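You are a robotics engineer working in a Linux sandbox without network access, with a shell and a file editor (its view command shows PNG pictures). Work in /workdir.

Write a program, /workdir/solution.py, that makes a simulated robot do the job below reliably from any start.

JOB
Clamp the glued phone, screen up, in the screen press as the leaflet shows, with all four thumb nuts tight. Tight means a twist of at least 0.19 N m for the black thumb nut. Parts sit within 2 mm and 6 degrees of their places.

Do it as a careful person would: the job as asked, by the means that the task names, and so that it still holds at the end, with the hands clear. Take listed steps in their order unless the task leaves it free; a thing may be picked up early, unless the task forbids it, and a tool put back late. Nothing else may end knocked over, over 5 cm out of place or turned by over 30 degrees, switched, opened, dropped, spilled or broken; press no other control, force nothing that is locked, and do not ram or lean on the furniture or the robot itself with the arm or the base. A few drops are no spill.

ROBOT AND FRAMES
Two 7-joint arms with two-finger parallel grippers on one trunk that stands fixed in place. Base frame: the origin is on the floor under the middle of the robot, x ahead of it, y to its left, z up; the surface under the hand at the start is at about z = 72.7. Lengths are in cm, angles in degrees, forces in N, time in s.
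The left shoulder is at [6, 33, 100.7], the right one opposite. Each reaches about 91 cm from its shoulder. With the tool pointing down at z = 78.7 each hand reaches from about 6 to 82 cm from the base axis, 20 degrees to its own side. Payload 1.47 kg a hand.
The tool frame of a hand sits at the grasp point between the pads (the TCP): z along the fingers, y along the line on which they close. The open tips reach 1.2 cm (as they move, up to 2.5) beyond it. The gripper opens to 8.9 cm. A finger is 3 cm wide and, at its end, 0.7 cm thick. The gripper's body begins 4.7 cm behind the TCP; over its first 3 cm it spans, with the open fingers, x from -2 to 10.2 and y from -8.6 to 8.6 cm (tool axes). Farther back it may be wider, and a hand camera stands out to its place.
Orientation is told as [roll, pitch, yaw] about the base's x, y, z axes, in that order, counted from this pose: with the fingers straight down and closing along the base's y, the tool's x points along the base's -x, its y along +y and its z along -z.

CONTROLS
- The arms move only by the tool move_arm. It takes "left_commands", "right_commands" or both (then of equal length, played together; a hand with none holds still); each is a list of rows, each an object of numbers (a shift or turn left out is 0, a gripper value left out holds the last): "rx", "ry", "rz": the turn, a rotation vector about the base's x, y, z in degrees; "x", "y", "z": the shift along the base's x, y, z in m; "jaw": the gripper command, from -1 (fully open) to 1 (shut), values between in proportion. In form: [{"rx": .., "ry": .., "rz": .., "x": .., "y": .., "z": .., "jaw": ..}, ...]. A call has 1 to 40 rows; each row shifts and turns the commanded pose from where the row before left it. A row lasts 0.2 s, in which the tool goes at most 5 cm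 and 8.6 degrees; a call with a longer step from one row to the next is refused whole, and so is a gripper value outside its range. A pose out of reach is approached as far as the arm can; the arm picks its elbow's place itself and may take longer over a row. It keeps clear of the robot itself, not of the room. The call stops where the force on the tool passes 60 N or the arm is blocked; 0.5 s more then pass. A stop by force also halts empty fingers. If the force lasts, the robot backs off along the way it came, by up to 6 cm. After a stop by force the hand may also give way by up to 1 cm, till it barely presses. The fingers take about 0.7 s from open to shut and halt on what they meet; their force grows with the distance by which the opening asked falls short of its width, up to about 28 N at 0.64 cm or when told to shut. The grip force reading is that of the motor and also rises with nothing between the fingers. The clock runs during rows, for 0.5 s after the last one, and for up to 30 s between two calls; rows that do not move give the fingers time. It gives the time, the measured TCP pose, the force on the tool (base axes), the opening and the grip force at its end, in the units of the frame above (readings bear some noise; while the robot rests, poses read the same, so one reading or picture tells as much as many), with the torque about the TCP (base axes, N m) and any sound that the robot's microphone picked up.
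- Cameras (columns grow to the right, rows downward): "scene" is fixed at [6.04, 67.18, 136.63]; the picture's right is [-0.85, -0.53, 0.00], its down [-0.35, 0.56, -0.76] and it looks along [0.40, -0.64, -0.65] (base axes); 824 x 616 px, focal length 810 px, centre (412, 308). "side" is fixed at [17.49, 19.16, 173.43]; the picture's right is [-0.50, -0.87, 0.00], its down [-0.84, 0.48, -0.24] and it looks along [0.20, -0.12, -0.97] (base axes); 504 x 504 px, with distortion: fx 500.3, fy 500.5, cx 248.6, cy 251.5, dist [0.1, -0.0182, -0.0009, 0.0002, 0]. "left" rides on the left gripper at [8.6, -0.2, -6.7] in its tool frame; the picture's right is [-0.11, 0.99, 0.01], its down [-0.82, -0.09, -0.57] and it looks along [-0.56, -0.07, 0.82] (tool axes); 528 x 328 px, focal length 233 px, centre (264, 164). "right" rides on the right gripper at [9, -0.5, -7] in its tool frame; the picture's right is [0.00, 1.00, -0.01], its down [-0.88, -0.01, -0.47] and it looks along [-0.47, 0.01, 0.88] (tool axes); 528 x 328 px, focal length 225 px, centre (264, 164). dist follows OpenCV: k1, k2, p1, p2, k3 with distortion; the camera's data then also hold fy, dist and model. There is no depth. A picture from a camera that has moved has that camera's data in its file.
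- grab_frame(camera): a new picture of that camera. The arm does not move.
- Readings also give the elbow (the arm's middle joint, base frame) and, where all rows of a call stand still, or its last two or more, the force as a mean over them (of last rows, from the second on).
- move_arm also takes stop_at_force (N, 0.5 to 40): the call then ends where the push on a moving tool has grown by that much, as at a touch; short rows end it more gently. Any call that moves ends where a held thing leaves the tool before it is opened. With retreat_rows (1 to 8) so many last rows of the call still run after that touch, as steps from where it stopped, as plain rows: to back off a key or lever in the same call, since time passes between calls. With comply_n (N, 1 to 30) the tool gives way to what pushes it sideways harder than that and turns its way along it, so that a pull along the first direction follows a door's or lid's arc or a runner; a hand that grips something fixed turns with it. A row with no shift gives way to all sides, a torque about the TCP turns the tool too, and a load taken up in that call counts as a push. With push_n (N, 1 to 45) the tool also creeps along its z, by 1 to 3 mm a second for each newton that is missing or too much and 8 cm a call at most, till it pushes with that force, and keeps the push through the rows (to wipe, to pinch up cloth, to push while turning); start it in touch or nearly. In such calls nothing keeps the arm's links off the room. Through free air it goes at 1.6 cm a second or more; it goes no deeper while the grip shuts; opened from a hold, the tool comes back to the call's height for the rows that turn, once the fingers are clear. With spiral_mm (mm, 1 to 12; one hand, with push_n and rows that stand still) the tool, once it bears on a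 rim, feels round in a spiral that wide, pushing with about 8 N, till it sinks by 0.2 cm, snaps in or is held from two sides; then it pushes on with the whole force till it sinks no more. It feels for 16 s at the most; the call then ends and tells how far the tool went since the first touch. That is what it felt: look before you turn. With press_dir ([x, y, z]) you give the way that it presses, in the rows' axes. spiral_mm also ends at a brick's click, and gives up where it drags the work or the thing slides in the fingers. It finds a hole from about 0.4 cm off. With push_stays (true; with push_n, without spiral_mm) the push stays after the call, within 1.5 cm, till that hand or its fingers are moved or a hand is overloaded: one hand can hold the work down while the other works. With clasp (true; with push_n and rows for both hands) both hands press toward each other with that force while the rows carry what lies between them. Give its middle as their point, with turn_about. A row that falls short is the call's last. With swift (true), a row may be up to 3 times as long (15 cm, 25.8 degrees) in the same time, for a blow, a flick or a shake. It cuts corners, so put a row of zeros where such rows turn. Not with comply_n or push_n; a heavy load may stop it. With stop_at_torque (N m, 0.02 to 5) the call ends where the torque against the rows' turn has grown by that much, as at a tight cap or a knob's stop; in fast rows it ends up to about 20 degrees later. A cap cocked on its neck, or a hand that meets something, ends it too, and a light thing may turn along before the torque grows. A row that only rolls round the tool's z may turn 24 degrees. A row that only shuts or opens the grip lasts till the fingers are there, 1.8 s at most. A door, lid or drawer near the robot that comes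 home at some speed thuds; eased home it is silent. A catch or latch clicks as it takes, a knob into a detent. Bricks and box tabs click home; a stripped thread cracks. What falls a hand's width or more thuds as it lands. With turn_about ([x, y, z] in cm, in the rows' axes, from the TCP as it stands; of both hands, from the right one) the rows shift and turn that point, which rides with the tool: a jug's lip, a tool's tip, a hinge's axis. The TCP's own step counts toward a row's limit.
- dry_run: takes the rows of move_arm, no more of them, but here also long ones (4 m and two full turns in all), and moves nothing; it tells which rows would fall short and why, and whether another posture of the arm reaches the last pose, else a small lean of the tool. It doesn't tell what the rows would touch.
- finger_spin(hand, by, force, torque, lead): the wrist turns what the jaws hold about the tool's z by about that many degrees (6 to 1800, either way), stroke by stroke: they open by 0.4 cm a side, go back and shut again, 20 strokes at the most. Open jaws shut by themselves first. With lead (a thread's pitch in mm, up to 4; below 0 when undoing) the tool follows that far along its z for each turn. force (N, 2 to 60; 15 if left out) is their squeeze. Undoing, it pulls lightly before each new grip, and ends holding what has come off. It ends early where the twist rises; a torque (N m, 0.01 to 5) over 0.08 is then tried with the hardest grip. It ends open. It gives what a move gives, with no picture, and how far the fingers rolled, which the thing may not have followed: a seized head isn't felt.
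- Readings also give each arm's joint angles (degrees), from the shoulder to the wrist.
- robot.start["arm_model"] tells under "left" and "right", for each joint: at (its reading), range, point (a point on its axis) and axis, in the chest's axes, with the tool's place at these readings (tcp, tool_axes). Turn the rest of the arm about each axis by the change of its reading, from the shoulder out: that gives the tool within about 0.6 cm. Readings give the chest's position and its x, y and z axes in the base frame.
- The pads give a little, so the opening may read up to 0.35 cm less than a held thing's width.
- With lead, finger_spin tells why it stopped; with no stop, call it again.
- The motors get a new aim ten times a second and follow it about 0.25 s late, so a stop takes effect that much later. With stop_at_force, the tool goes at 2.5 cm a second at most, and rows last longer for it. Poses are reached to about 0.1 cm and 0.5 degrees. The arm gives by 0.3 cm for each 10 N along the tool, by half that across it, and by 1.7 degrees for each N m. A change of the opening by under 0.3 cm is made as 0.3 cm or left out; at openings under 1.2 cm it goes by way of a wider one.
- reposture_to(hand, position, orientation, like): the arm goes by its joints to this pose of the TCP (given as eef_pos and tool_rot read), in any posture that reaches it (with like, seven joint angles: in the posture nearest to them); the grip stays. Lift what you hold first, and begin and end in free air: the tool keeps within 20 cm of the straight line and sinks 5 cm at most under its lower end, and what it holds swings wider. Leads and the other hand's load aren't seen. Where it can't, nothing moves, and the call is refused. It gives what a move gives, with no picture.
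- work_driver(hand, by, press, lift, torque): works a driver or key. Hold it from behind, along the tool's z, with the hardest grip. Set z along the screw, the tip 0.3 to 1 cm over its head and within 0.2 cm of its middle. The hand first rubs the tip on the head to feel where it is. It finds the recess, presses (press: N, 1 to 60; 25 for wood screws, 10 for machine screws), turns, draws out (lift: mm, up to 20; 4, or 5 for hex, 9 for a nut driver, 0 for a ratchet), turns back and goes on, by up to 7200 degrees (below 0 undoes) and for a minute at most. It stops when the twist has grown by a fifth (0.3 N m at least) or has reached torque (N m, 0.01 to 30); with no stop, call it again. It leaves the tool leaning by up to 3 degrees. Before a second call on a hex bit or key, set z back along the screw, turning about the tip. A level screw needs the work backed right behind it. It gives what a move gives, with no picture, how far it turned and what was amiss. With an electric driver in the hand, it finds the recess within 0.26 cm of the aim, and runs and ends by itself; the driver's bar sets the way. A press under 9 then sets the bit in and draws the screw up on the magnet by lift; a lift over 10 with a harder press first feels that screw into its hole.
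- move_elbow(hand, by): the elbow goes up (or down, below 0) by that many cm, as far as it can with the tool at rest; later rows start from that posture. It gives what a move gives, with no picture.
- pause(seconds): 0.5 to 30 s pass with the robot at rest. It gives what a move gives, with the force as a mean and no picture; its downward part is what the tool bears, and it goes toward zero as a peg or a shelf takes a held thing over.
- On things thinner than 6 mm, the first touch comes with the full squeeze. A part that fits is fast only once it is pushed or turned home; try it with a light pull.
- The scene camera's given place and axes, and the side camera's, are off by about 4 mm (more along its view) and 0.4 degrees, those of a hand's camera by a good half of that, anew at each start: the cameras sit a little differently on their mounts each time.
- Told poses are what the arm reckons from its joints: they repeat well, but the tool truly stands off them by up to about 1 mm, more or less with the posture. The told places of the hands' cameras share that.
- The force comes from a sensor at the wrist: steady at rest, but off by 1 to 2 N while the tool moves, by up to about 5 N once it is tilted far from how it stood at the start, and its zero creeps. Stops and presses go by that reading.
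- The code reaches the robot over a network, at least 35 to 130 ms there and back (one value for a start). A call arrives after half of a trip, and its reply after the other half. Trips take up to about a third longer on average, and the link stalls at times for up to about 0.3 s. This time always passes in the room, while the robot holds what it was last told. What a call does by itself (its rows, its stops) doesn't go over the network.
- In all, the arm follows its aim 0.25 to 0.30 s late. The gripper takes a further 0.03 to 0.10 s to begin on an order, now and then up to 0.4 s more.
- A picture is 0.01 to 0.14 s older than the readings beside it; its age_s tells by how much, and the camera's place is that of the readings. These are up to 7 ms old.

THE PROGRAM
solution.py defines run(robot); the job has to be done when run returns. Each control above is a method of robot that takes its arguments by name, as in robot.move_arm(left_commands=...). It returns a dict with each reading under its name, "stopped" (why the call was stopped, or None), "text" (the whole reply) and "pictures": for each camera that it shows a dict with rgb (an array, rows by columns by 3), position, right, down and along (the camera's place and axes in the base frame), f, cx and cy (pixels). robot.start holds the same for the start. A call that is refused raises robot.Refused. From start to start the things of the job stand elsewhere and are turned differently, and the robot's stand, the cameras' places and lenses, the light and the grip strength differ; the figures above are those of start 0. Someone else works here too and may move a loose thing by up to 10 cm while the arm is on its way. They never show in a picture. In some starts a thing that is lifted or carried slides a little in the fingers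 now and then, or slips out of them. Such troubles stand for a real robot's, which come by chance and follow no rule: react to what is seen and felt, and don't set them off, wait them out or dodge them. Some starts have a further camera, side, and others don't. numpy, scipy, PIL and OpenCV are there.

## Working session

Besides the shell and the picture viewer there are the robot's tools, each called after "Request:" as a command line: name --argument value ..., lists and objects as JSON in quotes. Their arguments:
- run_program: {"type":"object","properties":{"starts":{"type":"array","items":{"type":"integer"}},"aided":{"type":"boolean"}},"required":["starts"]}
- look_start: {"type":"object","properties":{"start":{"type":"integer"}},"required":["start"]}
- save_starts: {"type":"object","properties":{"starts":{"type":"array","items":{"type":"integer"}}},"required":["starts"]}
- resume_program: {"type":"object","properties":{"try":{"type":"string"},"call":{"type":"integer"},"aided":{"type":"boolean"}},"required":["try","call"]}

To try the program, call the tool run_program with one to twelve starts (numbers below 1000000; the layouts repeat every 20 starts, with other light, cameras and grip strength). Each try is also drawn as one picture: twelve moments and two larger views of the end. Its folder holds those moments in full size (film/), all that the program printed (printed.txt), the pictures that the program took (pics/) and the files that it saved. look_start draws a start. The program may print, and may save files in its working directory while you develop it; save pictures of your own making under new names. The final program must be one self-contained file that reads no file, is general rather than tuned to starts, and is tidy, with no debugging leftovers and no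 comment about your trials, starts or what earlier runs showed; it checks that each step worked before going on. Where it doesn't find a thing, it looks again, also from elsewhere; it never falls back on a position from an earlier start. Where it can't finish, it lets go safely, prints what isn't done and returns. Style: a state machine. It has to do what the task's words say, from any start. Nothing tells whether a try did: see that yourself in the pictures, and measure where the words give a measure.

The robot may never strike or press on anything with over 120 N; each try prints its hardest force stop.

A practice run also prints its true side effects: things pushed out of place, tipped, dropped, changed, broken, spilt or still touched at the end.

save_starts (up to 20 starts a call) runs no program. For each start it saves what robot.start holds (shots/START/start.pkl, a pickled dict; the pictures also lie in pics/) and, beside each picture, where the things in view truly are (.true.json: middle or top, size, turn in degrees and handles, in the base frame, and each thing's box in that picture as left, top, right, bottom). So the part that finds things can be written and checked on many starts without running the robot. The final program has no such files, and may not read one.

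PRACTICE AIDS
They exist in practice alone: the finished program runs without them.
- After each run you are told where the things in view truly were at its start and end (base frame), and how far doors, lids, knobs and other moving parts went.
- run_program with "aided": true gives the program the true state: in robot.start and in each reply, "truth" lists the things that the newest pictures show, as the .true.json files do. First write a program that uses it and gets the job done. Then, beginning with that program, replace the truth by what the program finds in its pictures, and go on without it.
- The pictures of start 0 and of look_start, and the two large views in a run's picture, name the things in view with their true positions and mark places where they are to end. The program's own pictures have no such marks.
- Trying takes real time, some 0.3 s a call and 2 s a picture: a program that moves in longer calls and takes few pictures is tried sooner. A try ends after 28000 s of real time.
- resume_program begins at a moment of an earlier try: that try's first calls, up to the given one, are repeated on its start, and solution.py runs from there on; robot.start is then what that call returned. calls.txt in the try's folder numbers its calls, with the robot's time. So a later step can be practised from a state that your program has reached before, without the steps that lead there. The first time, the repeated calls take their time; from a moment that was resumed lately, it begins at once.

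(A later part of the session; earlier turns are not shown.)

```bash
cd /workdir && cat build.sh && wc -l src/*.py && cat src/p7_job.py
```

```text
#!/bin/bash
# [R=checkpoint] build.sh [extra.py] : debug build
cd /workdir
cat src/p1*.py dbg.py src/p[2-9]*.py $1 > solution.py
if [ -n "$R" ]; then sed -i "s#^RESUME = None#RESUME = '/workdir/$(ls $R | tail -1)'#" solution.py; fi
python -m py_compile solution.py
  105 src/p1_geometry.py
  261 src/p2_models.py
  270 src/p3_vision.py
  299 src/p4_bench.py
  181 src/p5_arm.py
  232 src/p6_plan.py
  590 src/p7_job.py
 1938 total
# ---------------------------------------------------------------- the job

MAX_SETBACKS = 8  # in a row
MAX_SETBACKS = 4  #DBG
SEATED, TIGHT, TWIST = 0.14, 0.22, 0.28  # N m: a nut has met its washer; is surely tight; the aim


class State(Enum):
    SURVEY = auto()
    GAUGE = auto()
    CHOOSE = auto()
    SEARCH = auto()
    PICK = auto()
    SET_ASIDE = auto()
    INSERT = auto()
    PRESS_HOME = auto()
    STRAIGHTEN = auto()
    TIGHTEN = auto()
    CHECK = auto()
    RECOVER = auto()
    FINISH = auto()
    END = auto()


class Job:
    """A state machine: each state is the method of its name, which gives the next state."""

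    def __init__(self, robot):
        self.robot = robot
        self.arms = [Arm(robot, "left"), Arm(robot, "right")]
        self.arm = self.arms[0]  # the one at work; the other rests
        self.bench = self.move = None
        self.held = None  # the pose of the part in the hand, in the tool frame
        self.slack = []  # the nuts on the studs that are yet to be proved tight
        self.setbacks = 0  # since the last step that worked

    def run(self, state=State.SURVEY):
        while state is not State.END:
            log("STATE", state.name, self.arm.readings.get("t"), time.strftime("%H:%M:%S")); checkpoint(self, state)  #DBG
            try:
                state = getattr(self, state.name.lower())()
            except (Setback, self.robot.Refused, ValueError, cv2.error) as trouble:
                print(f"{state.name.lower()}: {str(trouble)[:100]}")
                log("SETBACK", trouble, "" if isinstance(trouble, Setback) else __import__("traceback").format_exc())  #DBG
                self.setbacks += 1
                state = (State.END if state is State.FINISH else
                         State.RECOVER if self.setbacks < MAX_SETBACKS else State.FINISH)

    # ------------------------------------------------------------ means

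    def aloft(self, pose):
        """The pose, raised till hand and part pass over the studs."""
        height = 15.0 if self.held is not None and self.move.part.kind == "pad" else 10.5
        return shifted(Z * max(0, self.bench.kit[2, 3] + height - pose[2, 3])) @ pose

    def route(self, arm, start, goal):
        """Poses from the start to above the goal, over the kit and clear of the leaflet."""
        for back in (0, 7, 14):
            stops = [start, self.aloft(start), self.aloft(goal)]
            if back:
                stops[2:2] = [shifted(-X * back) @ stop for stop in stops[1:]]
            poses = [pose for a, b in zip(stops, stops[1:]) for pose in arm.between(a, b)]
            gaps = [gap_to(HAND_BOXES, carry(inverse(pose), self.bench.leaflet)) for pose in poses]
            if min(gaps) > min(2.0, gaps[0] - 0.1, gaps[-1] - 0.1):
                break
        return poses

    def travel(self, goal, width=None):
        stopped = self.arm.follow(self.route(self.arm, self.arm.pose, goal), width)
        self.arrive(self.aloft(goal), stopped)

    def approach(self, goal, width=None):
        """Go straight to a pose among the things, with nothing to be touched on the way."""
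        self.arrive(goal, self.arm.go(goal, width, step=0.4, stop_at_force=5))

    def arrive(self, goal, stopped):
        pose = self.arm.pose
        if stopped or distance(pose, goal) > 0.6 or np.linalg.norm(turn_between(pose, goal)) > 3:
            log("short", place_of(pose), place_of(goal), turn_between(pose, goal), self.arm.read("joint angles"))  #DBG
            raise Setback(stopped or "the hand fell short")

    def use(self, arm):
        if arm is not self.arm:
            self.travel(self.arm.home)
            self.arm = arm

    def look(self):
        return self.bench.balance(self.arm.look())

    def overview(self, arm, offset=0.0):
        """Pictures of this arm's half of the bench, from above."""
        self.use(arm)
        views = []
        for x, y in ((-7, 6), (-7, 28), (8, 26), (8, 4)):
            camera = place_of(self.bench.at(x + offset, (y + offset) * arm.side, 27))
            camera[1] = arm.side * max(arm.side * camera[1], -12)
            poses = [tool_pose(camera + X * dx, yaw, lean) @ shifted([-9, 0, 7]) for dx in (0, 4, -4, 8, -8)
                     for lean in (22, 12, 32, 0) for yaw in (180, 180 - 35 * arm.side)]
            pose = next((pose for pose in poses if Planner.strain(arm, pose) < 2.0), None)
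            if pose is not None:
                self.travel(pose, FULL_OPEN)
                views.append(self.look())
        return views

    def sight_press(self, view, near, part):
        """Find the press anew behind a part, the most exactly about a place; tells if it's seen."""
        bench = self.bench
        view = copy.copy(view)
        view.covers = view.covers + [(bench.shapes[p.kind], p.pose, 0.05) for p in bench.fitted + bench.loose]
        view.covers.append((bench.shapes[part.kind], part.pose, 0.15))
        for doubt, enough in ((1, 0.7), (3, 0.5)):
            found = fit(bench.press, bench.base, [view], np.array([0.25, 0.25, 0]) * doubt,
                        (0.15, 0.15, 0.8 * doubt), pivot=place_of(near))
            log("press", carry(found.pose @ inverse(bench.base), place_of(near)) - place_of(near), turn_between(bench.base, found.pose), found.score, round(found.length))  #DBG
            if found.score > enough:
                spot = carry(inverse(bench.base), place_of(near))
                bench.move_press(level(carry(found.pose, spot), yaw_of(found.pose)) @ shifted(-spot))
                return True
        return False

    def sight_held(self, view):
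        """Measure how the part sits in the fingers, where it may have slid."""
        tool, kind = self.arm.pose, self.move.part.kind
        shape, guess = self.bench.shapes[kind], tool @ self.held
        if not self.has(kind):
            raise Setback(f"the {kind} has left the fingers")
        if kind == "pad":
            return self.sight_pad(view)
        if kind == "mould":  # it gives in the grip
            shape = shape.scaled([1, self.arm.width / (WIDTHS[kind] * self.bench.scale), 1])
        still, slid = (fit(shape, guess, [view], shift, swing, kind, 0.005, tool[:3, :3], carry(tool, Z * 2))
                       for shift, swing in ((0.04, 0.4), ((0.5, 0.04, 0.4), (0.5, 6, 0.7))))
        log("held", *[x for f in (still, slid) for x in ((place_of(f.pose) - place_of(guess)) @ tool[:3, :3], turn_between(guess, f.pose) @ tool[:3, :3], f.score)])  #DBG
        if max(still.score, slid.score) < 0.45 and kind not in ROUND:
            raise Setback(f"the {kind} is not seen in the fingers")
        if slid.score > max(still.score + 0.12, 0.6):
            log("SLID")  #DBG
            self.held = inverse(tool) @ slid.pose
        elif kind not in ROUND and still.score > 0.6:
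            self.held = inverse(tool) @ still.pose

    def sight_pad(self, view):
        """The pad bends: only the hole in its short end tells how far it has slid."""
        guess, end = self.arm.pose @ self.held, copy.copy(self.bench.shapes["pad"])
        hole = np.sign(self.held[0, 0]) * HOLES[0][0] * self.bench.scale * X
        end.edges = end.edges[np.abs(end.edges[:, 0] - hole[0]) < 1.2]
        found = fit(end, shifted(-Z * 0.3) @ guess, [view], (0.4, 0.05, 0.4), (0, 8, 0.3), "pad",
                    axes=guess[:3, :3], pivot=carry(guess, hole))
        slid = (carry(inverse(guess) @ found.pose, hole) - hole)[0]
        log("pad end", carry(inverse(guess) @ found.pose, hole) - hole, turn_between(guess, found.pose) @ guess[:3, :3], found.score)  #DBG
        if found.score < 0.6:
            raise Setback("the pad is not seen in the fingers")
        if abs(slid) > 0.3:
            self.held = self.held @ shifted(X * slid)

    def tool_for(self, goal):
        """The tool's pose that brings the held part to a pose."""
        part = self.arm.pose @ self.held
        turn = (swing_between(part[:3, 2], goal[:3, 2]) if self.move.part.kind in ROUND
                else turn_between(part, goal))
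        return shifted(place_of(goal) - place_of(part)) @ turned(turn, place_of(part)) @ self.arm.pose

    def line_up(self, goal, height):
        """Bring the held part so high above its goal; gives the tool's pose for the goal."""
        bench, arm = self.bench, self.arm
        on_press = inverse(bench.base) @ goal
        for _ in range(4):
            view = self.look()
            self.sight_held(view)
            if distance(goal, bench.base) < 10:
                if not self.sight_press(view, goal, Part(self.move.part.kind, arm.pose @ self.held)):
                    raise Setback("the press is not where it was seen")
                goal = bench.base @ on_press
            tool = self.tool_for(goal)
            if np.linalg.norm(turn_between(tool, self.move.place)) > 20:
                raise Setback(f"the {self.move.part.kind} has turned in the fingers")
            above = shifted(Z * height) @ tool
            if distance(above, arm.pose) < 0.4 and np.linalg.norm(turn_between(above, arm.pose)) < 2:
                break
            self.approach(shifted(Z * max(0, arm.pose[2, 3] - above[2, 3] - 1)) @ above)
            self.approach(above)
        return tool

    def hover(self, tool):
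        """Each move ends a little off: repeat till the part is exactly over its goal."""
        arm = self.arm
        leeway = [0.6, 0.6, 5 if self.move.part.kind in ROUND else 0.15]
        for _ in range(8):
            if (np.abs(turn_between(arm.pose, tool)) < leeway).all():
                break
            self.approach(shifted(Z * 0.3) @ tool @ turned(Z * 1.5))
            self.approach(tool)
        aim = place_of(tool @ self.held)
        for height in (0, 0.25) * 4:
            self.approach(shifted(aim + Z * height - place_of(arm.pose @ self.held)) @ arm.pose)
            if np.linalg.norm((aim - place_of(arm.pose @ self.held))[:2]) < 0.03:
                break

    def drape(self, tool):
        """Lay the pad's long, hanging end down beyond its dowel and draw it over that."""
        back = -np.sign(self.held[0, 0]) * (tool @ self.held)[:3, 0]
        self.hover(shifted(Z * 5.5) @ tool)
        for out, up in ((3.2, 5.5), (3.0, 1.4), (0.3, 1.0)):
            self.approach(shifted(place_of(tool) + back * out + Z * up - place_of(self.arm.pose)) @ self.arm.pose)

    def touch(self, point, force):
        """Feel for a point with shut fingertips; gives how far above it they met something."""
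        arm, tool = Planner(self.bench, self.arms, "dowel").touch(point, self.arm)
        self.use(arm)
        if distance(arm.pose, tool) > 2 or arm.width > 0.2:
            self.travel(tool)
            arm.set_width(0)
        self.approach(shifted(Z * 1.3) @ tool)
        if not arm.feel(shifted(-Z * 1.3) @ tool, force, 0.08):
            raise Setback("the fingertips met nothing")
        log("touch", arm.name, place_of(arm.pose) - place_of(tool), tool_yaw(tool), np.degrees(np.arcsin(tool[2, 0])))  #DBG
        return arm.pose[2, 3] - tool[2, 3]

    def grip(self, kind):
        """Shut the fingers on a part; tells whether they have it."""
        self.arm.set_width(WIDTHS[kind] * self.bench.scale - (0.6 if kind in SOFT else 0.8))
        return self.has(kind)

    def has(self, kind):
        """Whether the opening suits a held part; soft ones give so much that it takes a look too."""
        return -0.25 < WIDTHS[kind] * self.bench.scale - self.arm.width < (0.75 if kind in SOFT else 0.4)

    def release(self, kind):
        self.arm.set_width(WIDTHS[kind] * self.bench.scale + PLAY - 0.3)
        self.held = None

    def put_down(self, tool):
        """Lower the held part till it rests, at about this pose of the tool, and let go."""
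        self.arm.feel(shifted(Z * 0.5) @ tool, 5, 0.4)
        self.arm.feel(shifted(-Z * 0.5) @ tool, 3, 0.06)
        log("put down", place_of(self.arm.pose) - place_of(tool))  #DBG
        self.release(self.move.part.kind)

    def rise(self):
        """Draw the hand straight up; tells whether it came free."""
        return not self.arm.feel(self.aloft(self.arm.pose), 12, 0.5)

    def empty_hand(self):
        """Put a held part back, or leave it where it sticks, and get the hand clear."""
        arm, move = self.arm, self.move
        if self.held is not None and self.has(move.part.kind) and self.rise():
            arm.follow(self.route(arm, arm.pose, move.pick))
            self.put_down(shifted(Z * (move.pick[2, 3] - arm.pose[2, 3])) @ arm.pose)
        else:
            arm.set_width(arm.width + 1.0)
        self.held = None
        self.rise()

    def sweep(self, angle, axis, fast, then=(), **options):
        """Turn the hand clockwise round a stud, and go on; gives why it was stopped, or None."""
        start = self.arm.pose
        if fast and start[2, 2] < -0.999:  # a mere roll may go in long steps
            poses = [start @ turned(Z * angle * s) for s in spread(0, 1, 22.6 / (abs(angle) + 0.1))]
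        else:
            poses = [shifted(-Z * PITCH * angle * s / 360) @ turned(-Z * angle * s, axis) @ start
                     for s in spread(0, 1, 7.6 / (abs(angle) + 0.1))]
        return self.arm.follow(poses[1:] + list(then), **options)

    def wring(self, axis, zero):
        """Turn the gripped nut bit by bit, up to the full twist; gives the most that it bore."""
        arm, start, twists = self.arm, self.arm.pose, [0.0]
        while twists[-1] < TWIST and turn_between(arm.pose, start)[2] < 44 and len(twists) < 25:
            arm.follow([turned(-Z * np.clip(25 * (TWIST - twists[-1]), 2, 5), axis) @ arm.pose])
            twists.append(arm.twist_about(axis) - zero)
            if "crack" in arm.readings["text"]: log("CRACK")  #DBG
        log("wring", turn_between(start, arm.pose)[2], np.array(twists[1:]), arm.read("force"))  #DBG
        return max(twists)

    def shows(self, part, height=0.0, leeway=0.25):
        """Whether a picture, from here or else from aside, shows a part so high over its seat."""
        bench, kind, start = self.bench, part.kind, self.arm.pose
        if np.linalg.norm((start - part.pose)[:2, 3]) > 4:
            arm, start = Planner(bench, self.arms, kind).touch(place_of(part.pose) + 5 * Z, self.arm)
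            self.use(arm)
        for way in (0 * X, -4 * X + 3 * Y, -4 * X - 3 * Y):
            self.travel(shifted(way) @ start)
            if kind not in ROUND:
                self.arm.set_width(FULL_OPEN)
            view = self.look()
            if not self.sight_press(view, part.pose, part):
< truncated lines 301-310 >
...--------------- states

    def survey(self):
        """Calibrate the cameras, and find the kit, the leaflet and the table."""
        for arm in self.arms:
            way = place_of(arm.home) - 7 * arm.side * Y - place_of(arm.pose)
            arm.follow([shifted(way * s) @ arm.pose for s in spread(0, 1, 4 / (1 + np.linalg.norm(way)))[1:]])
        for arm in self.arms:
            arm.unwind()
        views = []
        for arm in self.arms:
            shots = []
            for x, y, lean, width in ((56, 26, 25, FULL_OPEN), (58, 8, 30, 1.2), (50, 2, 15, 4.0), (46, 16, 10, 6.5)):
                arm.go(tool_pose([x, y * arm.side, 103], 180, lean), width)
                shots.append((arm.picture(), arm.pose, arm.width))
            arm.go(arm.home)
            arm.calibrate(shots)
            views += [arm.view_of(*shot) for shot in shots]
        bench = Bench.find(views)
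        if bench is None or not bench.find_leaflet(views[1::4]):
            raise Setback("the press or its leaflet is not to be seen")
        log("bench", place_of(bench.kit), yaw_of(bench.kit), bench.scale)  #DBG
        bench.find_table([bench.balance(view) for view in views])
        self.bench = bench
        return State.GAUGE

    def gauge(self):
        """Feel how high the press is; close pictures then tell its size."""
        bench = self.bench
        bench.kit = bench.base = shifted(Z * self.touch(place_of(bench.at(-2, 0, 0)), 3)) @ bench.kit
        views = []
        for way in ([0, 0, 7], [-2, 0, 5]):
            self.travel(shifted(way) @ self.arm.pose)
            self.arm.set_width(FULL_OPEN)
            views.append(self.look())
        found = fit(bench.press, bench.kit, views, (0.3, 0.3, 0), (0.2, 0.2, 0.5), stretch=0.02, pivot=place_of(bench.kit))
        if found.score < 0.6:
            raise Setback("the press is not where it was seen")
        bench.kit = bench.base = level(place_of(found.pose), yaw_of(found.pose))
        bench.set_scale(bench.scale * found.scale)
        bench.gauged = True
        log("bench", place_of(bench.kit), yaw_of(bench.kit), bench.scale, found.score)  #DBG
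        return State.SEARCH

    def search(self):
        """Look over the whole bench, each time from other places."""
        offset = (0, -4, 4)[self.setbacks % 3]
        arms = sorted(self.arms, key=lambda arm: arm is not self.arm)
        views = [view for arm in arms for view in self.overview(arm, offset)]
        self.bench.find_press(views)
        self.bench.take_stock(views)
        return State.CHOOSE

    def choose(self):
        """Decide which part goes next, with which hand and grip."""
        kind = self.bench.due
        if self.slack or kind is None:
            return State.TIGHTEN if self.slack else State.FINISH
        planner = Planner(self.bench, self.arms, kind)
        parts = [part for part in self.bench.loose if part.kind == kind]
        for part in parts:
            if self.bench.seat_of(part) is not None:
                self.move = Move(part, seat=self.bench.seat_of(part))
                return State.PRESS_HOME if kind == "dowel" else State.CHECK
        chance = np.random.default_rng(self.setbacks)  # after setbacks, other ways get their turn

        def rank(move):
            return move.cost + 0.3 * (move.arm is not self.arm) + chance.uniform(0, 2 * max(self.setbacks - 1, 0))

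        for relays in range(3):
            moves = [move for part in parts for move in planner.moves(part, relays)]
            for move in sorted(moves, key=rank)[:8]:
                self.use(move.arm)
                poses = (self.route(move.arm, move.arm.pose, move.pick) + [move.pick] * 3
                         + self.route(move.arm, move.pick, move.place) + [move.place])
                if move.arm.can_follow(poses):
                    self.move = move
                    log("MOVE", kind, move.arm.name, move.cost, "relays", relays, self.bench.middle(move.part), "yaw/lean", np.array([tool_yaw(move.pick) % 360, np.degrees(np.arcsin(move.pick[2, 0])), tool_yaw(move.place) % 360, np.degrees(np.arcsin(move.place[2, 0]))]).round(), "seat", move.seat)  #DBG
                    return State.PICK
        raise Setback(f"no {kind} is within reach" if parts else f"no {kind} is to be seen")

    def pick(self):
        """Measure the part from close by, grip it and lift it."""
        arm, bench, move = self.arm, self.bench, self.move
        part, width = move.part, WIDTHS[move.part.kind] * bench.scale
        grasp = move.grip.tool
        part.pose = move.pick @ inverse(grasp)  # the one of its like poses that the grip is made for
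        upright = turned(Y * max(0, -np.degrees(np.arcsin(move.pick[2, 0]))))
        self.travel(move.pick @ upright, min(width + 3, FULL_OPEN))
        views = []
        for doubt, height in ((2.0, 3.0), (0.7, None)):
            views.append(self.look())
            seen = bench.measure(part, bench.blind(part.kind, views), doubt)
            latest = bench.measure(seen, bench.blind(part.kind, views[-1:]), 0.3)
            log("seen", bench.middle(seen) - bench.middle(part), tilt_of(seen.pose), np.array(seen.detail), bench.middle(latest) - bench.middle(seen), latest.quality)  #DBG
            if latest.quality < 0.8 * SURE:
                raise Setback(f"the {part.kind} is not where it was seen")
            part.pose = seen.pose
            if height:
                self.approach(shifted(Z * height) @ part.pose @ grasp @ upright)
        tool = part.pose @ grasp
        self.approach(shifted(Z * 2.5) @ tool, width + PLAY)
        arm.feel(tool, 4, 0.25)
        log("down", place_of(arm.pose) - place_of(tool))  #DBG
        if distance(arm.pose, tool) > 0.3:
            raise Setback(f"something is in the way of the fingers at the {part.kind}")
        if not self.grip(part.kind):
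            raise Setback(f"the fingers did not get the {part.kind}")
        log("grip", arm.width - width, arm.read("grip_force"), arm.read("force"))  #DBG
        move.pick = arm.pose
        miss = inverse(arm.pose) @ tool  # across the pads, the grip has made up for it
        self.held = (shifted(place_of(miss) * [1, 0, 1]) @ turned(Y * turn_between(np.eye(4), miss))
                     @ inverse(grasp))
        bench.loose.remove(part)
        if arm.shift(Z * 1.5, 0.4) or not self.has(part.kind):
            raise Setback(f"the {part.kind} did not come up")
        return State.SET_ASIDE if move.seat is None else State.INSERT

    def set_aside(self):
        """Put the part down where it can be taken with another grip or hand."""
        move = self.move
        self.travel(move.place)
        self.put_down(self.line_up(move.goal, 1.2))
        self.bench.loose.append(Part(move.part.kind, move.goal))
        self.arm.shift(Z * 3)
        return State.CHOOSE

    def insert(self):
        """Lower the part onto its seat; where it meets a rim, feel round for the way in."""
        arm, move = self.arm, self.move
        kind = move.part.kind
        self.travel(move.place)
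        depth = self.bench.entry(kind) - move.goal[2, 3]
        tool = self.line_up(move.goal, depth + (5.5 if kind == "pad" else 0.8))
        if kind == "pad":
            self.drape(shifted(Z * depth) @ tool)

        def height():
            return arm.pose[2, 3] - tool[2, 3]

        def note(n): log(n, place_of(arm.pose @ self.held) - place_of(tool @ self.held), turn_between(tool, arm.pose), "depth", depth, arm.read("force"), arm.readings["t"])  #DBG
        rings = dict(mould=[0.08], plate=[0.08], phone=[0.07, 0.14]).get(kind, [])
        for nudge in np.vstack([0 * X] + [compass(6) * radius for radius in rings]):
            if nudge.any():
                arm.shift(Z * 0.5)
            self.hover(shifted(nudge + Z * (depth + 0.3)) @ tool)
            arm.bear_down(3, 2.0)
            if kind == "dowel" and height() > 0.3:  # it may be a tight fit
                note("first")  #DBG
                arm.bear_down(9, 2.4)
            note("entry")  #DBG
            if height() < depth - 0.2:
                break
            arm.picture()  #DBG
        else:
            arm.bear_down(10, 0.6, spiral_mm=3)
            note("spiral")  #DBG
        enough = dict(dowel=depth - 0.17, nut=THREAD + 0.3).get(kind, 0.25)
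        if kind != "dowel" and height() > enough - 0.1:
            arm.bear_down(5, 1.6 + 0.8 * height(), comply_n=2)
            note("sunk")  #DBG
        if kind in ("sleeve", "plate") and height() > 0.2:  # the studs are thicker below the thread
            arm.bear_down(10, 0.6, spiral_mm=2)
            note("ledge")  #DBG
        if height() > enough:
            arm.picture()  #DBG
            raise Setback(f"the {kind} did not go down")
        self.release(kind)
        arm.shift(Z * 3, 1.0)
        return State.PRESS_HOME if kind in ("dowel", "pad") else State.CHECK

    def press_home(self):
        """Press on a dowel, which may sit tighter than the fingers hold it, or on the pad's ends."""
        bench, kind = self.bench, self.move.part.kind
        for number in [self.move.seat] if kind == "dowel" else range(len(HOLES)):
            top = carry(bench.seat("dowel", number), Z * HEIGHTS["dowel"] * bench.scale)
            height = self.touch(top, 4)
            for enough in (0.06, 0.16, 0.2) if kind == "dowel" else ():
                if height < enough:
                    break
                self.arm.bear_down(45, 5, comply_n=1)
                self.arm.bear_down(1, 2.5, comply_n=1)
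                self.arm.shift(Z * 1.2)
                height = self.touch(top, 4)
            if abs(height) > 0.22:
                raise Setback(f"the {kind} is not home")
        return State.STRAIGHTEN if kind == "dowel" else State.CHECK

    def straighten(self):
        """A tight dowel keeps any lean that it got: pinch it upright from two directions."""
        bench, seat = self.bench, self.move.seat
        dowel = Part("dowel", bench.seat("dowel", seat))
        arm, *tools = Planner(bench, self.arms, "dowel").pinches(dowel, self.arm)
        self.use(arm)
        for grasp in inverse(dowel.pose) @ tools:
            self.travel(dowel.pose @ grasp, WIDTHS["dowel"] + PLAY)
            self.approach(shifted(Z * 3) @ dowel.pose @ grasp)
            self.sight_press(self.look(), dowel.pose, dowel)
            self.approach(bench.seat("dowel", seat) @ grasp)
            if not self.grip("dowel"):
                raise Setback("the dowel is not in its hole")
            log("pinch", round(tool_yaw(arm.pose)), arm.width, arm.read("force"))  #DBG
            self.release("dowel")
            arm.shift(Z * 3, 1.0)
        arm.picture()  #DBG
        return State.CHECK

    def check(self):
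        """Count the part as fitted if it is seen in its place; a dowel has been felt there."""
        bench, move = self.bench, self.move
        kind = move.part.kind
        part = Part(kind, bench.seat(kind, move.seat), seat=move.seat)
        if not (kind == "dowel" or (self.shows(part, THREAD, 0.5) if kind == "nut" else self.shows(part))):
            raise Setback(f"the {kind} is not seen in its place")
        bench.fitted.append(part)
        bench.move_press(bench.base)
        if kind == "nut":  # after the last one, the others are tried once more
            nuts = [other for other in bench.fitted if other.kind == kind]
            self.slack = [part] if bench.due else nuts[::-1]
        self.setbacks = 0
        return State.CHOOSE

    def tighten(self):
        """Run a nut down stroke by stroke, till it stands against the full twist."""
        nut = self.slack[0]
        for arm, stroke in Planner(self.bench, self.arms, "nut").strokes(nut, self.arm):
            self.use(arm)
            if arm.can_follow(self.route(arm, arm.pose, stroke[0]) + stroke):
                break
        else:
            raise Setback("a nut is out of reach")
        self.travel(stroke[0], WIDTHS["nut"] * self.bench.scale + PLAY)
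        self.approach(stroke[0])
        angle, seated, passes = NOTCH * (len(stroke) - 1), nut.snug, 0
        drift = np.zeros(3)  # where the stud is felt to be, from where it was seen
        for _ in range(6 + int(1.6 * 360 * THREAD / PITCH / angle)):
            axis = place_of(nut.pose) + drift
            zero, push = arm.twist_about(axis), -arm.read("force")
            if not self.grip("nut"):
                self.slack.remove(nut)
                self.bench.fitted.remove(nut)
                raise Setback("the nut is not on its stud")
            push += arm.read("force")
            if seated:
                twist = self.wring(axis, zero)
                seated, passes = twist > SEATED, passes + (twist >= TIGHT)
                if twist >= TWIST or passes == 2:  # else the pads slip before that
                    break
            else:
                nut.run += PITCH * angle / 360
                seated = bool(self.sweep(angle, axis, nut.run < 0.96 * THREAD, stop_at_torque=SEATED))
                log("stroke", place_of(arm.pose) - place_of(stroke[-1]), round(tool_yaw(arm.pose) % 360), push, arm.read("force"), drift[:2], arm.readings["t"])  #DBG
            push += arm.read("force")
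            self.release("nut")
            drift += GIVE * (push - arm.read("force")) / 2 * [1, 1, 0]
            back = NOTCH * np.argmin([np.linalg.norm(turn_between(arm.pose, tool)) for tool in stroke])
            start = shifted(drift) @ stroke[0]
            self.arrive(start, self.sweep(-back, axis, True, [start]))
        else:
            raise Setback("the nut does not get tight")
        self.release("nut")
        arm.shift(Z * 2, 1.0)
        if not (nut.snug or self.shows(nut)):
            raise Setback("the nut is not down on its washer")
        nut.snug = True
        self.slack.remove(nut)
        self.setbacks = 0
        return State.CHOOSE

    def recover(self):
        """Try once more with a part that is still held; else empty the hand and look again."""
        if self.bench is None:
            return State.SURVEY
        if (self.held is not None and self.move.seat is not None and self.setbacks % 2
                and self.has(self.move.part.kind) and self.rise()):
            return State.INSERT
        self.empty_hand()
        return State.SEARCH if self.bench.gauged else State.SURVEY

    def finish(self):
        """Tell what is left undone, and take the hands away."""
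        if self.bench is None:
            print("Not done: the press was not found, so nothing is fitted.")
            return State.END
        undone = [f"{len(seats)} x {kind} to fit" for kind in ORDER if (seats := self.bench.free_seats(kind))]
        undone += [f"{len(self.slack)} x nut to prove tight"] * bool(self.slack)
        print(f"Not done: {', '.join(undone)}." if undone else "The phone is clamped.")
        self.empty_hand()
        self.travel(self.arm.home)
        return State.END


def run(robot):
    robot = Counted(robot)  #DBG
    if RESUME: return resume(robot)  #DBG
    Job(robot).run()
```

```bash
cd /workdir && cat src/p5_arm.py && cat src/p6_plan.py
```

```text
# ---------------------------------------------------------------- arms

DOWN = np.diag([-1.0, 1.0, -1.0, 1.0])  # the tool at roll, pitch and yaw 0
FULL_OPEN = 8.88
HAND_LENGTH = 24.7  # from the TCP to the wrist
GIVE = 0.015  # cm by which the arm gives across the tool, for each newton


class Setback(Exception):
    """A step did not go as meant."""


def tool_pose(position, yaw, lean=0.0):
    """At yaw 180 the camera is on the far side of the hand; leaning raises it."""
    return level(position, yaw) @ DOWN @ turned(Y * lean)


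def tool_yaw(pose):
    return heading(pose[:3, 1]) - 90


def rows_for(poses):
    """Rows of move_arm that lead from the first of these poses through the others."""
    return [dict(zip(("x", "y", "z", "rx", "ry", "rz"),
                     np.r_[(place_of(b) - place_of(a)) / 100, turn_between(a, b)].tolist()))
            for a, b in zip(poses, poses[1:])]


def jaw_row(width):
    return dict(jaw=float(np.clip(1 - 2 * width / FULL_OPEN, -1, 1)))


class Arm:
    def __init__(self, robot, name):
        self.robot, self.name = robot, name
        self.side = 1 if name == "left" else -1
        self.shoulder = np.array([6.0, 33.0 * self.side, 100.7])
        self.home = tool_pose([38, 44 * self.side, 106], 180)
        self.readings = robot.start
        self.mount_error = np.eye(4)
        self.offset = np.zeros(3)  # of the tool from where the joints put it
        self.lost = False  # whether a thing has left the fingers since they last moved

    def read(self, key):
        return np.array(self.readings[f"{self.name}_{key}"], float)

    @property
    def pose(self):
        pose = shifted(self.read("eef_pos") + self.offset)
        pose[:3, :3] = Rotation.from_euler("xyz", self.read("tool_rot"), degrees=True).as_matrix()
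        return pose @ DOWN

    @property
    def width(self):
        return float(self.read("width"))

    def twist_about(self, point):
        """The torque on the tool about an upright axis through the point, in N m."""
        lever = (place_of(self.pose) - point) / 100
        return self.read("ft_torque")[2] + np.cross(lever, self.read("force"))[2]

    def posture(self, pose):
        """With the elbow up: the reach to spare, the wrist's bend and its twist from the middle."""
        axis = pose[:3, 2]
        wrist = place_of(pose) - HAND_LENGTH * axis - self.shoulder
        forearm = wrist
        for _ in range(3):
            joint = wrist - 7.6 * unit(forearm - axis * (forearm @ axis))
            span, out = np.linalg.norm(joint), unit(joint)
            droop = np.arccos(min((span ** 2 + 35.2 ** 2 - 29.8 ** 2) / (70.4 * span), 1)) + 0.22
            forearm = np.cos(droop) * out - np.sin(droop) * unit(Z - out * out[2])
        return min(63.8 - span, span - 18), angle_between(forearm, axis), heading(forearm @ pose[:3, :3])

    def between(self, start, goal, step=3.5, turn=7.5):
        """Poses along a straight way that turns the hand the way its last joint can."""
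        spin = wrap(tool_yaw(goal) - tool_yaw(start))
        swing = turn_between(start, turned(-Z * spin) @ goal)
        way, origin = place_of(goal) - place_of(start), place_of(start)

        def poses(spin, count):
            return [shifted(way * s) @ turned(Z * spin * s, origin) @ turned(swing * s, origin)
                    @ start for s in np.linspace(0, 1, count + 1)]

        def worst_twist(spin):
            return np.abs(np.unwrap([self.posture(p)[2] for p in poses(spin, 10)], period=360)).max()

        if abs(spin) > 15 or np.linalg.norm(way) > 15:
            spin = min(spin, spin - 360 * np.sign(spin), key=worst_twist)
        steps = max(np.linalg.norm(way) / step, (abs(spin) + np.linalg.norm(swing)) / turn)
        return poses(spin, int(steps) + 1)[1:]

    def call(self, control, **arguments):
        """Use a control; gives why it was stopped, or None."""
        self.readings = getattr(self.robot, control)(**arguments)
        self.lost |= "left the tool" in (self.readings["stopped"] or "")
        return self.readings["stopped"]

    def play(self, rows, **options):
        for first in range(0, len(rows), 40):
            stopped = self.call("move_arm", **{f"{self.name}_commands": rows[first:first + 40]},
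                                **options)
            if stopped:
                return stopped
        return None

    def follow(self, poses, width=None, **options):
        """Go through the poses and come to rest; gives why it was stopped, or None."""
        rows = rows_for([self.pose] + poses) + [{}, {}]
        if width is not None:
            rows[0].update(jaw_row(width))
        return self.play(rows, **options)

    def go(self, goal, width=None, step=3.5, **options):
        return self.follow(self.between(self.pose, goal, step), width, **options)

    def feel(self, goal, force=5.0, step=0.12, **options):
        """Go slowly toward the goal; tells whether something was met."""
        return bool(self.go(goal, step=step, stop_at_force=force, **options))

    def shift(self, way, step=0.6):
        return self.go(shifted(way) @ self.pose, step=step)

    def bear_down(self, force, seconds, **options):
        """Creep straight down till the tool pushes with this force, and keep pushing."""
        return self.play([{}] * round(5 * seconds), push_n=force, press_dir=[0, 0, -1], **options)

    def set_width(self, width):
        self.play([jaw_row(width)])
        self.lost = False

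    def tuck_elbow(self):
        """Raise the elbow where it has swung far aside, above all outward, into the room."""
        out = unit(carry(self.pose, -Z * HAND_LENGTH) - self.shoulder)
        elbow, up = self.read("elbow") - self.shoulder, unit(Z - out * out[2])
        swing = self.side * np.degrees(np.arctan2(np.cross(up, out) @ elbow, up @ elbow))
        if not -40 < swing < 15:
            before = self.pose  #DBG
            with contextlib.suppress(self.robot.Refused):
                self.call("move_elbow", hand=self.name, by=20)
            elbow = self.read("elbow") - self.shoulder; log("tuck", self.name, round(swing), round(self.side * np.degrees(np.arctan2(np.cross(up, out) @ elbow, up @ elbow))), distance(before, self.pose))  #DBG

    def can_follow(self, poses):
        picks = np.unique(np.linspace(0, len(poses) - 1, 40).round().astype(int))
        rows = rows_for([self.pose] + [poses[i] for i in picks])
        try:
            reply = self.robot.dry_run(**{f"{self.name}_commands": rows})
        except self.robot.Refused:
            return False
        if "every row" not in reply["text"]: log("dry", reply["text"][:300])  #DBG
        return f"{self.name} hand would fall short" not in reply

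    def picture(self):
        return self.robot.grab_frame(camera=self.name)["pictures"][self.name]

    def view_of(self, picture, pose, width):
        view = View(picture, shifted(self.offset) @ camera_pose(picture) @ self.mount_error)
        view.covers.append((finger_shape(width), pose, 0.02))
        return view

    def look(self):
        return self.view_of(self.picture(), self.pose, self.width)

    def calibrate(self, shots):
        """Find how the camera truly sits from the fingers in its (picture, pose, width) shots."""
        mounts = [inverse(pose) @ shifted(self.offset) @ camera_pose(picture) for picture, pose, _ in shots]
        views = [View(picture, mount) for (picture, _, _), mount in zip(shots, mounts)]
        mount = mounts[0]
        fingers = fit([finger_outline(width) for _, _, width in shots], np.eye(4), views,
                      (0.15, 0.15, 0.3), 0.2, axes=mount[:3, :3], pivot=place_of(mount),
                      slack=0.1, noise=0.8)
        if fingers.score > 0.6:
            self.mount_error = inverse(fingers.pose @ mount) @ mount
        log("mount", self.name, place_of(self.mount_error), turn_between(np.eye(4), self.mount_error), fingers.score)  #DBG

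    def unwind(self):
        """From anywhere in free air, take the usual posture at the resting place."""
        turn = Rotation.from_matrix((self.home @ DOWN)[:3, :3]).as_euler("xyz", degrees=True)
        self.call("reposture_to", hand=self.name, position=place_of(self.home).tolist(),
                  orientation=turn.tolist(), like=[-20, -35, 0, 135, 0, 75, -20])


# ---------------------------------------------------------------- planning

WIDTHS = dict(dowel=0.75, mould=5.6, phone=5.56, pad=5.4, sleeve=1.7, plate=1.42, washer=2.09,
              nut=2.8)
# Heights of the fingers' lowest corner above a part's underside, the better first.
TIP_HEIGHTS = dict(dowel=(1.1, 1.6), mould=(-0.04,), phone=(0.05, 0.3), pad=(-0.02, 0.15),
                   sleeve=(0.3, 1.0), plate=(1.1,), washer=(-0.35, -0.04), nut=(0.3, 0.85))
PLAY = 1.2  # by so much the fingers open wider than a part
RELAY_COST = 8.0
OVERREACH = 16  # the wrist goes no farther beyond the tray's ends, where the room is unknown
NOTCH = 7.5  # the turn from one pose of a stroke to the next


@dataclass(eq=False)
class Grip:
    tool: np.ndarray  # the tool's pose in the part's frame
    cost: float
    overhang: float  # how far the fingers reach below the upright part

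    @property
    def upright(self):
        """Whether it is a grip from above on the standing part."""
        return self.tool[2, 2] < -0.8


@dataclass
class Move:
    """A part's way from where it lies to its seat, or to a place from where it gets there."""
    part: Part
    cost: float = 0.0
    arm: Arm = None
    grip: Grip = None
    pick: np.ndarray = None  # poses of the tool
    place: np.ndarray = None
    seat: int = None

    @property
    def goal(self):
        return self.place @ inverse(self.grip.tool)


def grips_for(kind, scale):
    tip = tip_reach(WIDTHS[kind] * scale) + SKIN
    top = part_shape(kind).cloud[:, 2].max() * scale

    def by_corner(x, height, lean):
        return tool_pose([x, 0, height], 180, lean) @ shifted([1.5 if lean >= 0 else -1.5, 0, -tip])

    tools = []
    for lean, (rank, low) in itertools.product((0, 10, 20, 30), enumerate(TIP_HEIGHTS[kind])):
        slope = max(np.tan(np.radians(lean)), 0.01)
        tool = by_corner(-min(1.5, 0.4 * (top - low) / slope), low, lean)
        for along in (0,) if kind in ROUND else (1.2,) if kind == "pad" else (0, -1.2, 1.2):
            tools.append((shifted(X * along) @ tool, lean / 15 + rank + abs(along)))
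    if kind == "phone":
        tools += [(turned(Z * 180) @ tool, cost) for tool, cost in tools]
    if kind in ("dowel", "sleeve"):
        # Taken with the hand leaning back, a lying part stands once the hand leans far forward.
        end = (2.2 if kind == "dowel" else 1.75) - top / 2
        for x, lean in ((end, -28), (-1.5, 0), (-0.6, 15), (-0.2, 30)):
            tools.append((inverse(lying(kind, scale)) @ by_corner(x, 0, lean), 2 + abs(lean) / 10))
    corners = [[-1.5, 0, tip], [1.5, 0, tip]]
    return [Grip(tool, cost, max(0, -carry(tool, corners)[:, 2].min())) for tool, cost in tools]


def symmetries(kind):
    spins = [turned(Z * a) for a in range(0, 360, 15 if kind in ROUND else 180)]
    if kind in ("dowel", "sleeve"):
        spins += [turned(X * 180, Z * HEIGHTS[kind] / 2) @ spin for spin in spins]
    return spins[:1] if kind == "phone" else spins


def gap_to(boxes, points):
    """The least distance from boxes to points that are given in the boxes' frame."""
    outside = np.maximum(np.abs(points[:, None] - boxes[:, :3]) - boxes[:, 3:], 0)
    return np.sqrt((outside ** 2).sum(2).min(initial=100.0))


def corners_of(boxes):
    return (boxes[:, None, :3] + boxes[:, None, 3:] * lattice(*[(-1, 1)] * 3)).reshape(-1, 3)


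def cheapest(ways):
    """The way, given as (cost, ...), that costs least."""
    cost, *way = min(ways, key=lambda way: way[0], default=[np.inf])
    if cost == np.inf:
        raise Setback("a place on the press is out of reach")
    return way


class Planner:
    """Chooses hand and grip so that the hand reaches, and stays clear of, everything."""

    def __init__(self, bench, arms, kind):
        self.bench, self.arms, self.kind = bench, arms, kind
        self.grips = grips_for(kind, bench.scale)
        self.width = WIDTHS[kind] * bench.scale

    def crowding(self, tool, obstacles, shut=False):
        """What it costs that things are near the hand in this pose; infinite if they touch it."""
        fingers = (finger_boxes(0) if shut else finger_boxes(self.width, PLAY)) + [0, 0, SKIN, 0, 0, 0]
        tips, body = carry(tool, corners_of(fingers)), carry(tool, corners_of(HAND_BOXES))
        local = carry(inverse(tool), obstacles)
        near = (obstacles[:, 2] > tips[:, 2].min() + 0.08) & (np.abs(local[:, 0]) < 3)
        room = min(gap_to(fingers, local[near]),
                   gap_to(HAND_BOXES, local[obstacles[:, 2] > body[:, 2].min() - 1.5]) - 0.3)
        points = np.vstack([tips + 0.1 * Z, body - 0.4 * Z])
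        wrist = carry(inverse(self.bench.kit) @ tool, -Z * HAND_LENGTH)
        if (room < 0.05 or (points[:, 2] < self.bench.ground(points)).any()
                or abs(wrist[1]) > TRAY[3] + OVERREACH):
            return np.inf
        return 4 * max(0, 0.8 - room)

    def holds(self, pose, but, guided=False):
        """For each (arm, grip) that can hold a part in this pose: the cost and the tool's pose.

        A part that is guided may be let go a little above the pose.
        """
        obstacles = self.bench.obstacles(but)
        obstacles = obstacles[np.linalg.norm((obstacles - place_of(pose))[:, :2], axis=1) < 24]
        found = {}
        for grip, spin in itertools.product(self.grips, symmetries(self.kind)):
            tool = shifted(Z * grip.overhang * guided) @ pose @ spin @ grip.tool
            if abs(tool[2, 1]) > 0.25 or tool[2, 2] > -0.4 or tool[2, 0] < -0.52:
                continue
            costs = {arm: self.strain(arm, tool) for arm in self.arms}
            if min(costs.values()) < np.inf:
                crowding = self.crowding(tool, obstacles)
                for arm, cost in costs.items():
                    if cost + crowding < found.get((arm, grip), (np.inf,))[0]:
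                        found[arm, grip] = cost + crowding, tool
        return found

    @staticmethod
    def strain(arm, tool):
        spare, bend, twist = arm.posture(tool)
        across = -arm.side * tool[1, 3]
        if spare < 0.5 or not 12 < bend < 115 or abs(twist) > 166 or across > 26:
            return np.inf
        return ((twist / 130) ** 2 + max(0, abs(twist) - 145) / 8 + max(0, 4 - spare) / 3
                + max(0, 25 - bend) / 8 + max(0, across - 5) / 10)

    def touch(self, point, busy):
        """The best arm and tool pose to put shut fingertips on a point."""
        obstacles, ways = self.bench.obstacles(), []
        obstacles = obstacles[obstacles[:, 2] > point[2] + 0.2]
        for arm, yaw, lean in itertools.product(self.arms, range(60, 301, 20), (0, 10, 20, 30)):
            tool = tool_pose(point, yaw, lean) @ shifted([min(lean / 14, 1.4), 0, -tip_reach(0) - SKIN])
            tool[2, 3] += (1.5 - min(lean / 14, 1.4)) * np.sin(np.radians(lean))
            cost = self.strain(arm, tool) + lean / 15 + (arm is not busy)
            ways.append((cost + self.crowding(tool, obstacles, True), arm, tool))
        return cheapest(ways)

    def pinches(self, dowel, busy):
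        """The best arm, and two of its poses, to pinch a fitted dowel from two directions."""
        obstacles, ways = self.bench.obstacles(dowel), []
        tools = [(grip.cost, dowel.pose @ turned(Z * angle) @ grip.tool)
                 for grip in self.grips if grip.upright for angle in range(0, 360, 15)]
        for arm in self.arms:
            rated = [(cost + self.strain(arm, tool), tool) for cost, tool in tools]
            rated = [(cost + self.crowding(tool, obstacles), tool) for cost, tool in rated if cost < np.inf]
            ways += [(a[0] + b[0] + 12 * abs(a[1][:, 1] @ b[1][:, 1]) + (arm is not busy), arm, a[1], b[1])
                     for a, b in itertools.combinations(rated, 2)]
        return cheapest(ways)

    def strokes(self, nut, busy):
        """Ways to turn a nut on its stud, the best first: (arm, clockwise poses of the tool)."""
        obstacles, ways = self.bench.obstacles(nut), []
        for arm, grip in itertools.product(self.arms, self.grips[::len(TIP_HEIGHTS["nut"])]):
            tools = [nut.pose @ turned(-Z * angle) @ grip.tool for angle in np.arange(0, 360, NOTCH)]
            first = np.argmax([arm.posture(tool)[2] for tool in tools])
            for free, run in itertools.groupby(tools[first:] + tools[:first], key=lambda tool: (
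                    self.strain(arm, tool) < 4.5 and arm.posture(tool)[0] > 1.2
                    and self.crowding(tool, obstacles) < 0.5)):
                run = list(run)
                if free and len(run) > 5:
                    upright = run[0][2, 2] < -0.999
                    ways.append((len(run) * (1 + upright) * (1 + 0.2 * (arm is busy)), arm, run))
        return [way[1:] for way in sorted(ways, key=lambda way: -way[0])]

    def goals(self, part):
        """For each (arm, grip): the cost, the tool's pose and the number of the best free seat."""
        found = {}
        for number in self.bench.free_seats(self.kind):
            for key, (cost, tool) in self.holds(self.bench.seat(self.kind, number), part, True).items():
                if cost < found.get(key, (np.inf,))[0]:
                    found[key] = cost, tool, number
        return found

    def spots(self, part):
        """Poses in which a part can be set down, to be taken anew."""
        bench, kind = self.bench, self.kind
        places = [(x, y) for x in (-5.5, -8.0, -14.5) for y in (-32, -25, -19, -13, 0, 13, 19, 25)]
        places += [riser[:2] for riser in RISERS]
        rests = [turned(Z * a) for a in range(0, 360 if kind == "phone" else 180, 45)]
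        if kind in ("dowel", "sleeve") and tilt_of(part.pose) > 45:
            places = [(0, 0), (-11, 0), (-6.5, 13), (-6.5, 22), (-3.5, -26)] + places[-4:]
            rests = [rest @ lying(kind, bench.scale) for rest in rests]
            if kind == "dowel":  # by a rim, since the fingers that stand it up reach below it
                for side in (-1, 1):
                    yield bench.on_press(0.7 - PRESS[2], 2.3 * side, 0)
                    yield bench.on_press(0, side * (PRESS[3] - 0.7), 0)
                    for x in (-10, -6, 2):
                        yield bench.at(x, TRAY[1] + side * (TRAY[3] - 0.7), TRAY_TOP)
        elif kind in ROUND:
            rests = rests[:1]
        obstacles, cloud = bench.obstacles(part), bench.shapes[kind].cloud
        box = np.r_[bench.shapes[kind].middle, np.ptp(cloud, axis=0) / 2 + 1.5 * Z][None]
        for (x, y), rest in itertools.product(places, rests):
            pose = bench.at(x, y, 0)
            pose[2, 3] = floor = bench.ground(place_of(pose)[None])[0]
            higher = obstacles[obstacles[:, 2] > floor + 0.05]
            if gap_to(box, carry(inverse(pose @ rest), higher)) > 0.7:
                yield pose @ rest

    def moves(self, part, relays=0):
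        """The first moves of the ways that bring a part to a seat with so many stops."""
        goals = self.goals(part)
        stops = [self.holds(spot, part) for spot in self.spots(part)] if relays else []
        for _ in range(relays):
            onward, goals = goals, {}
            for holds in stops:
                rest = min((cost + key[1].cost + onward[key][0] for key, (cost, _) in holds.items()
                            if key in onward), default=np.inf)
                for key, (cost, tool) in holds.items():
                    if cost + rest + RELAY_COST < goals.get(key, (np.inf,))[0]:
                        goals[key] = cost + rest + RELAY_COST, tool, None
        return [Move(part, cost + grip.cost + goals[arm, grip][0], arm, grip, tool, *goals[arm, grip][1:])
                for (arm, grip), (cost, tool) in self.holds(part.pose, part).items()
                if (arm, grip) in goals]
```

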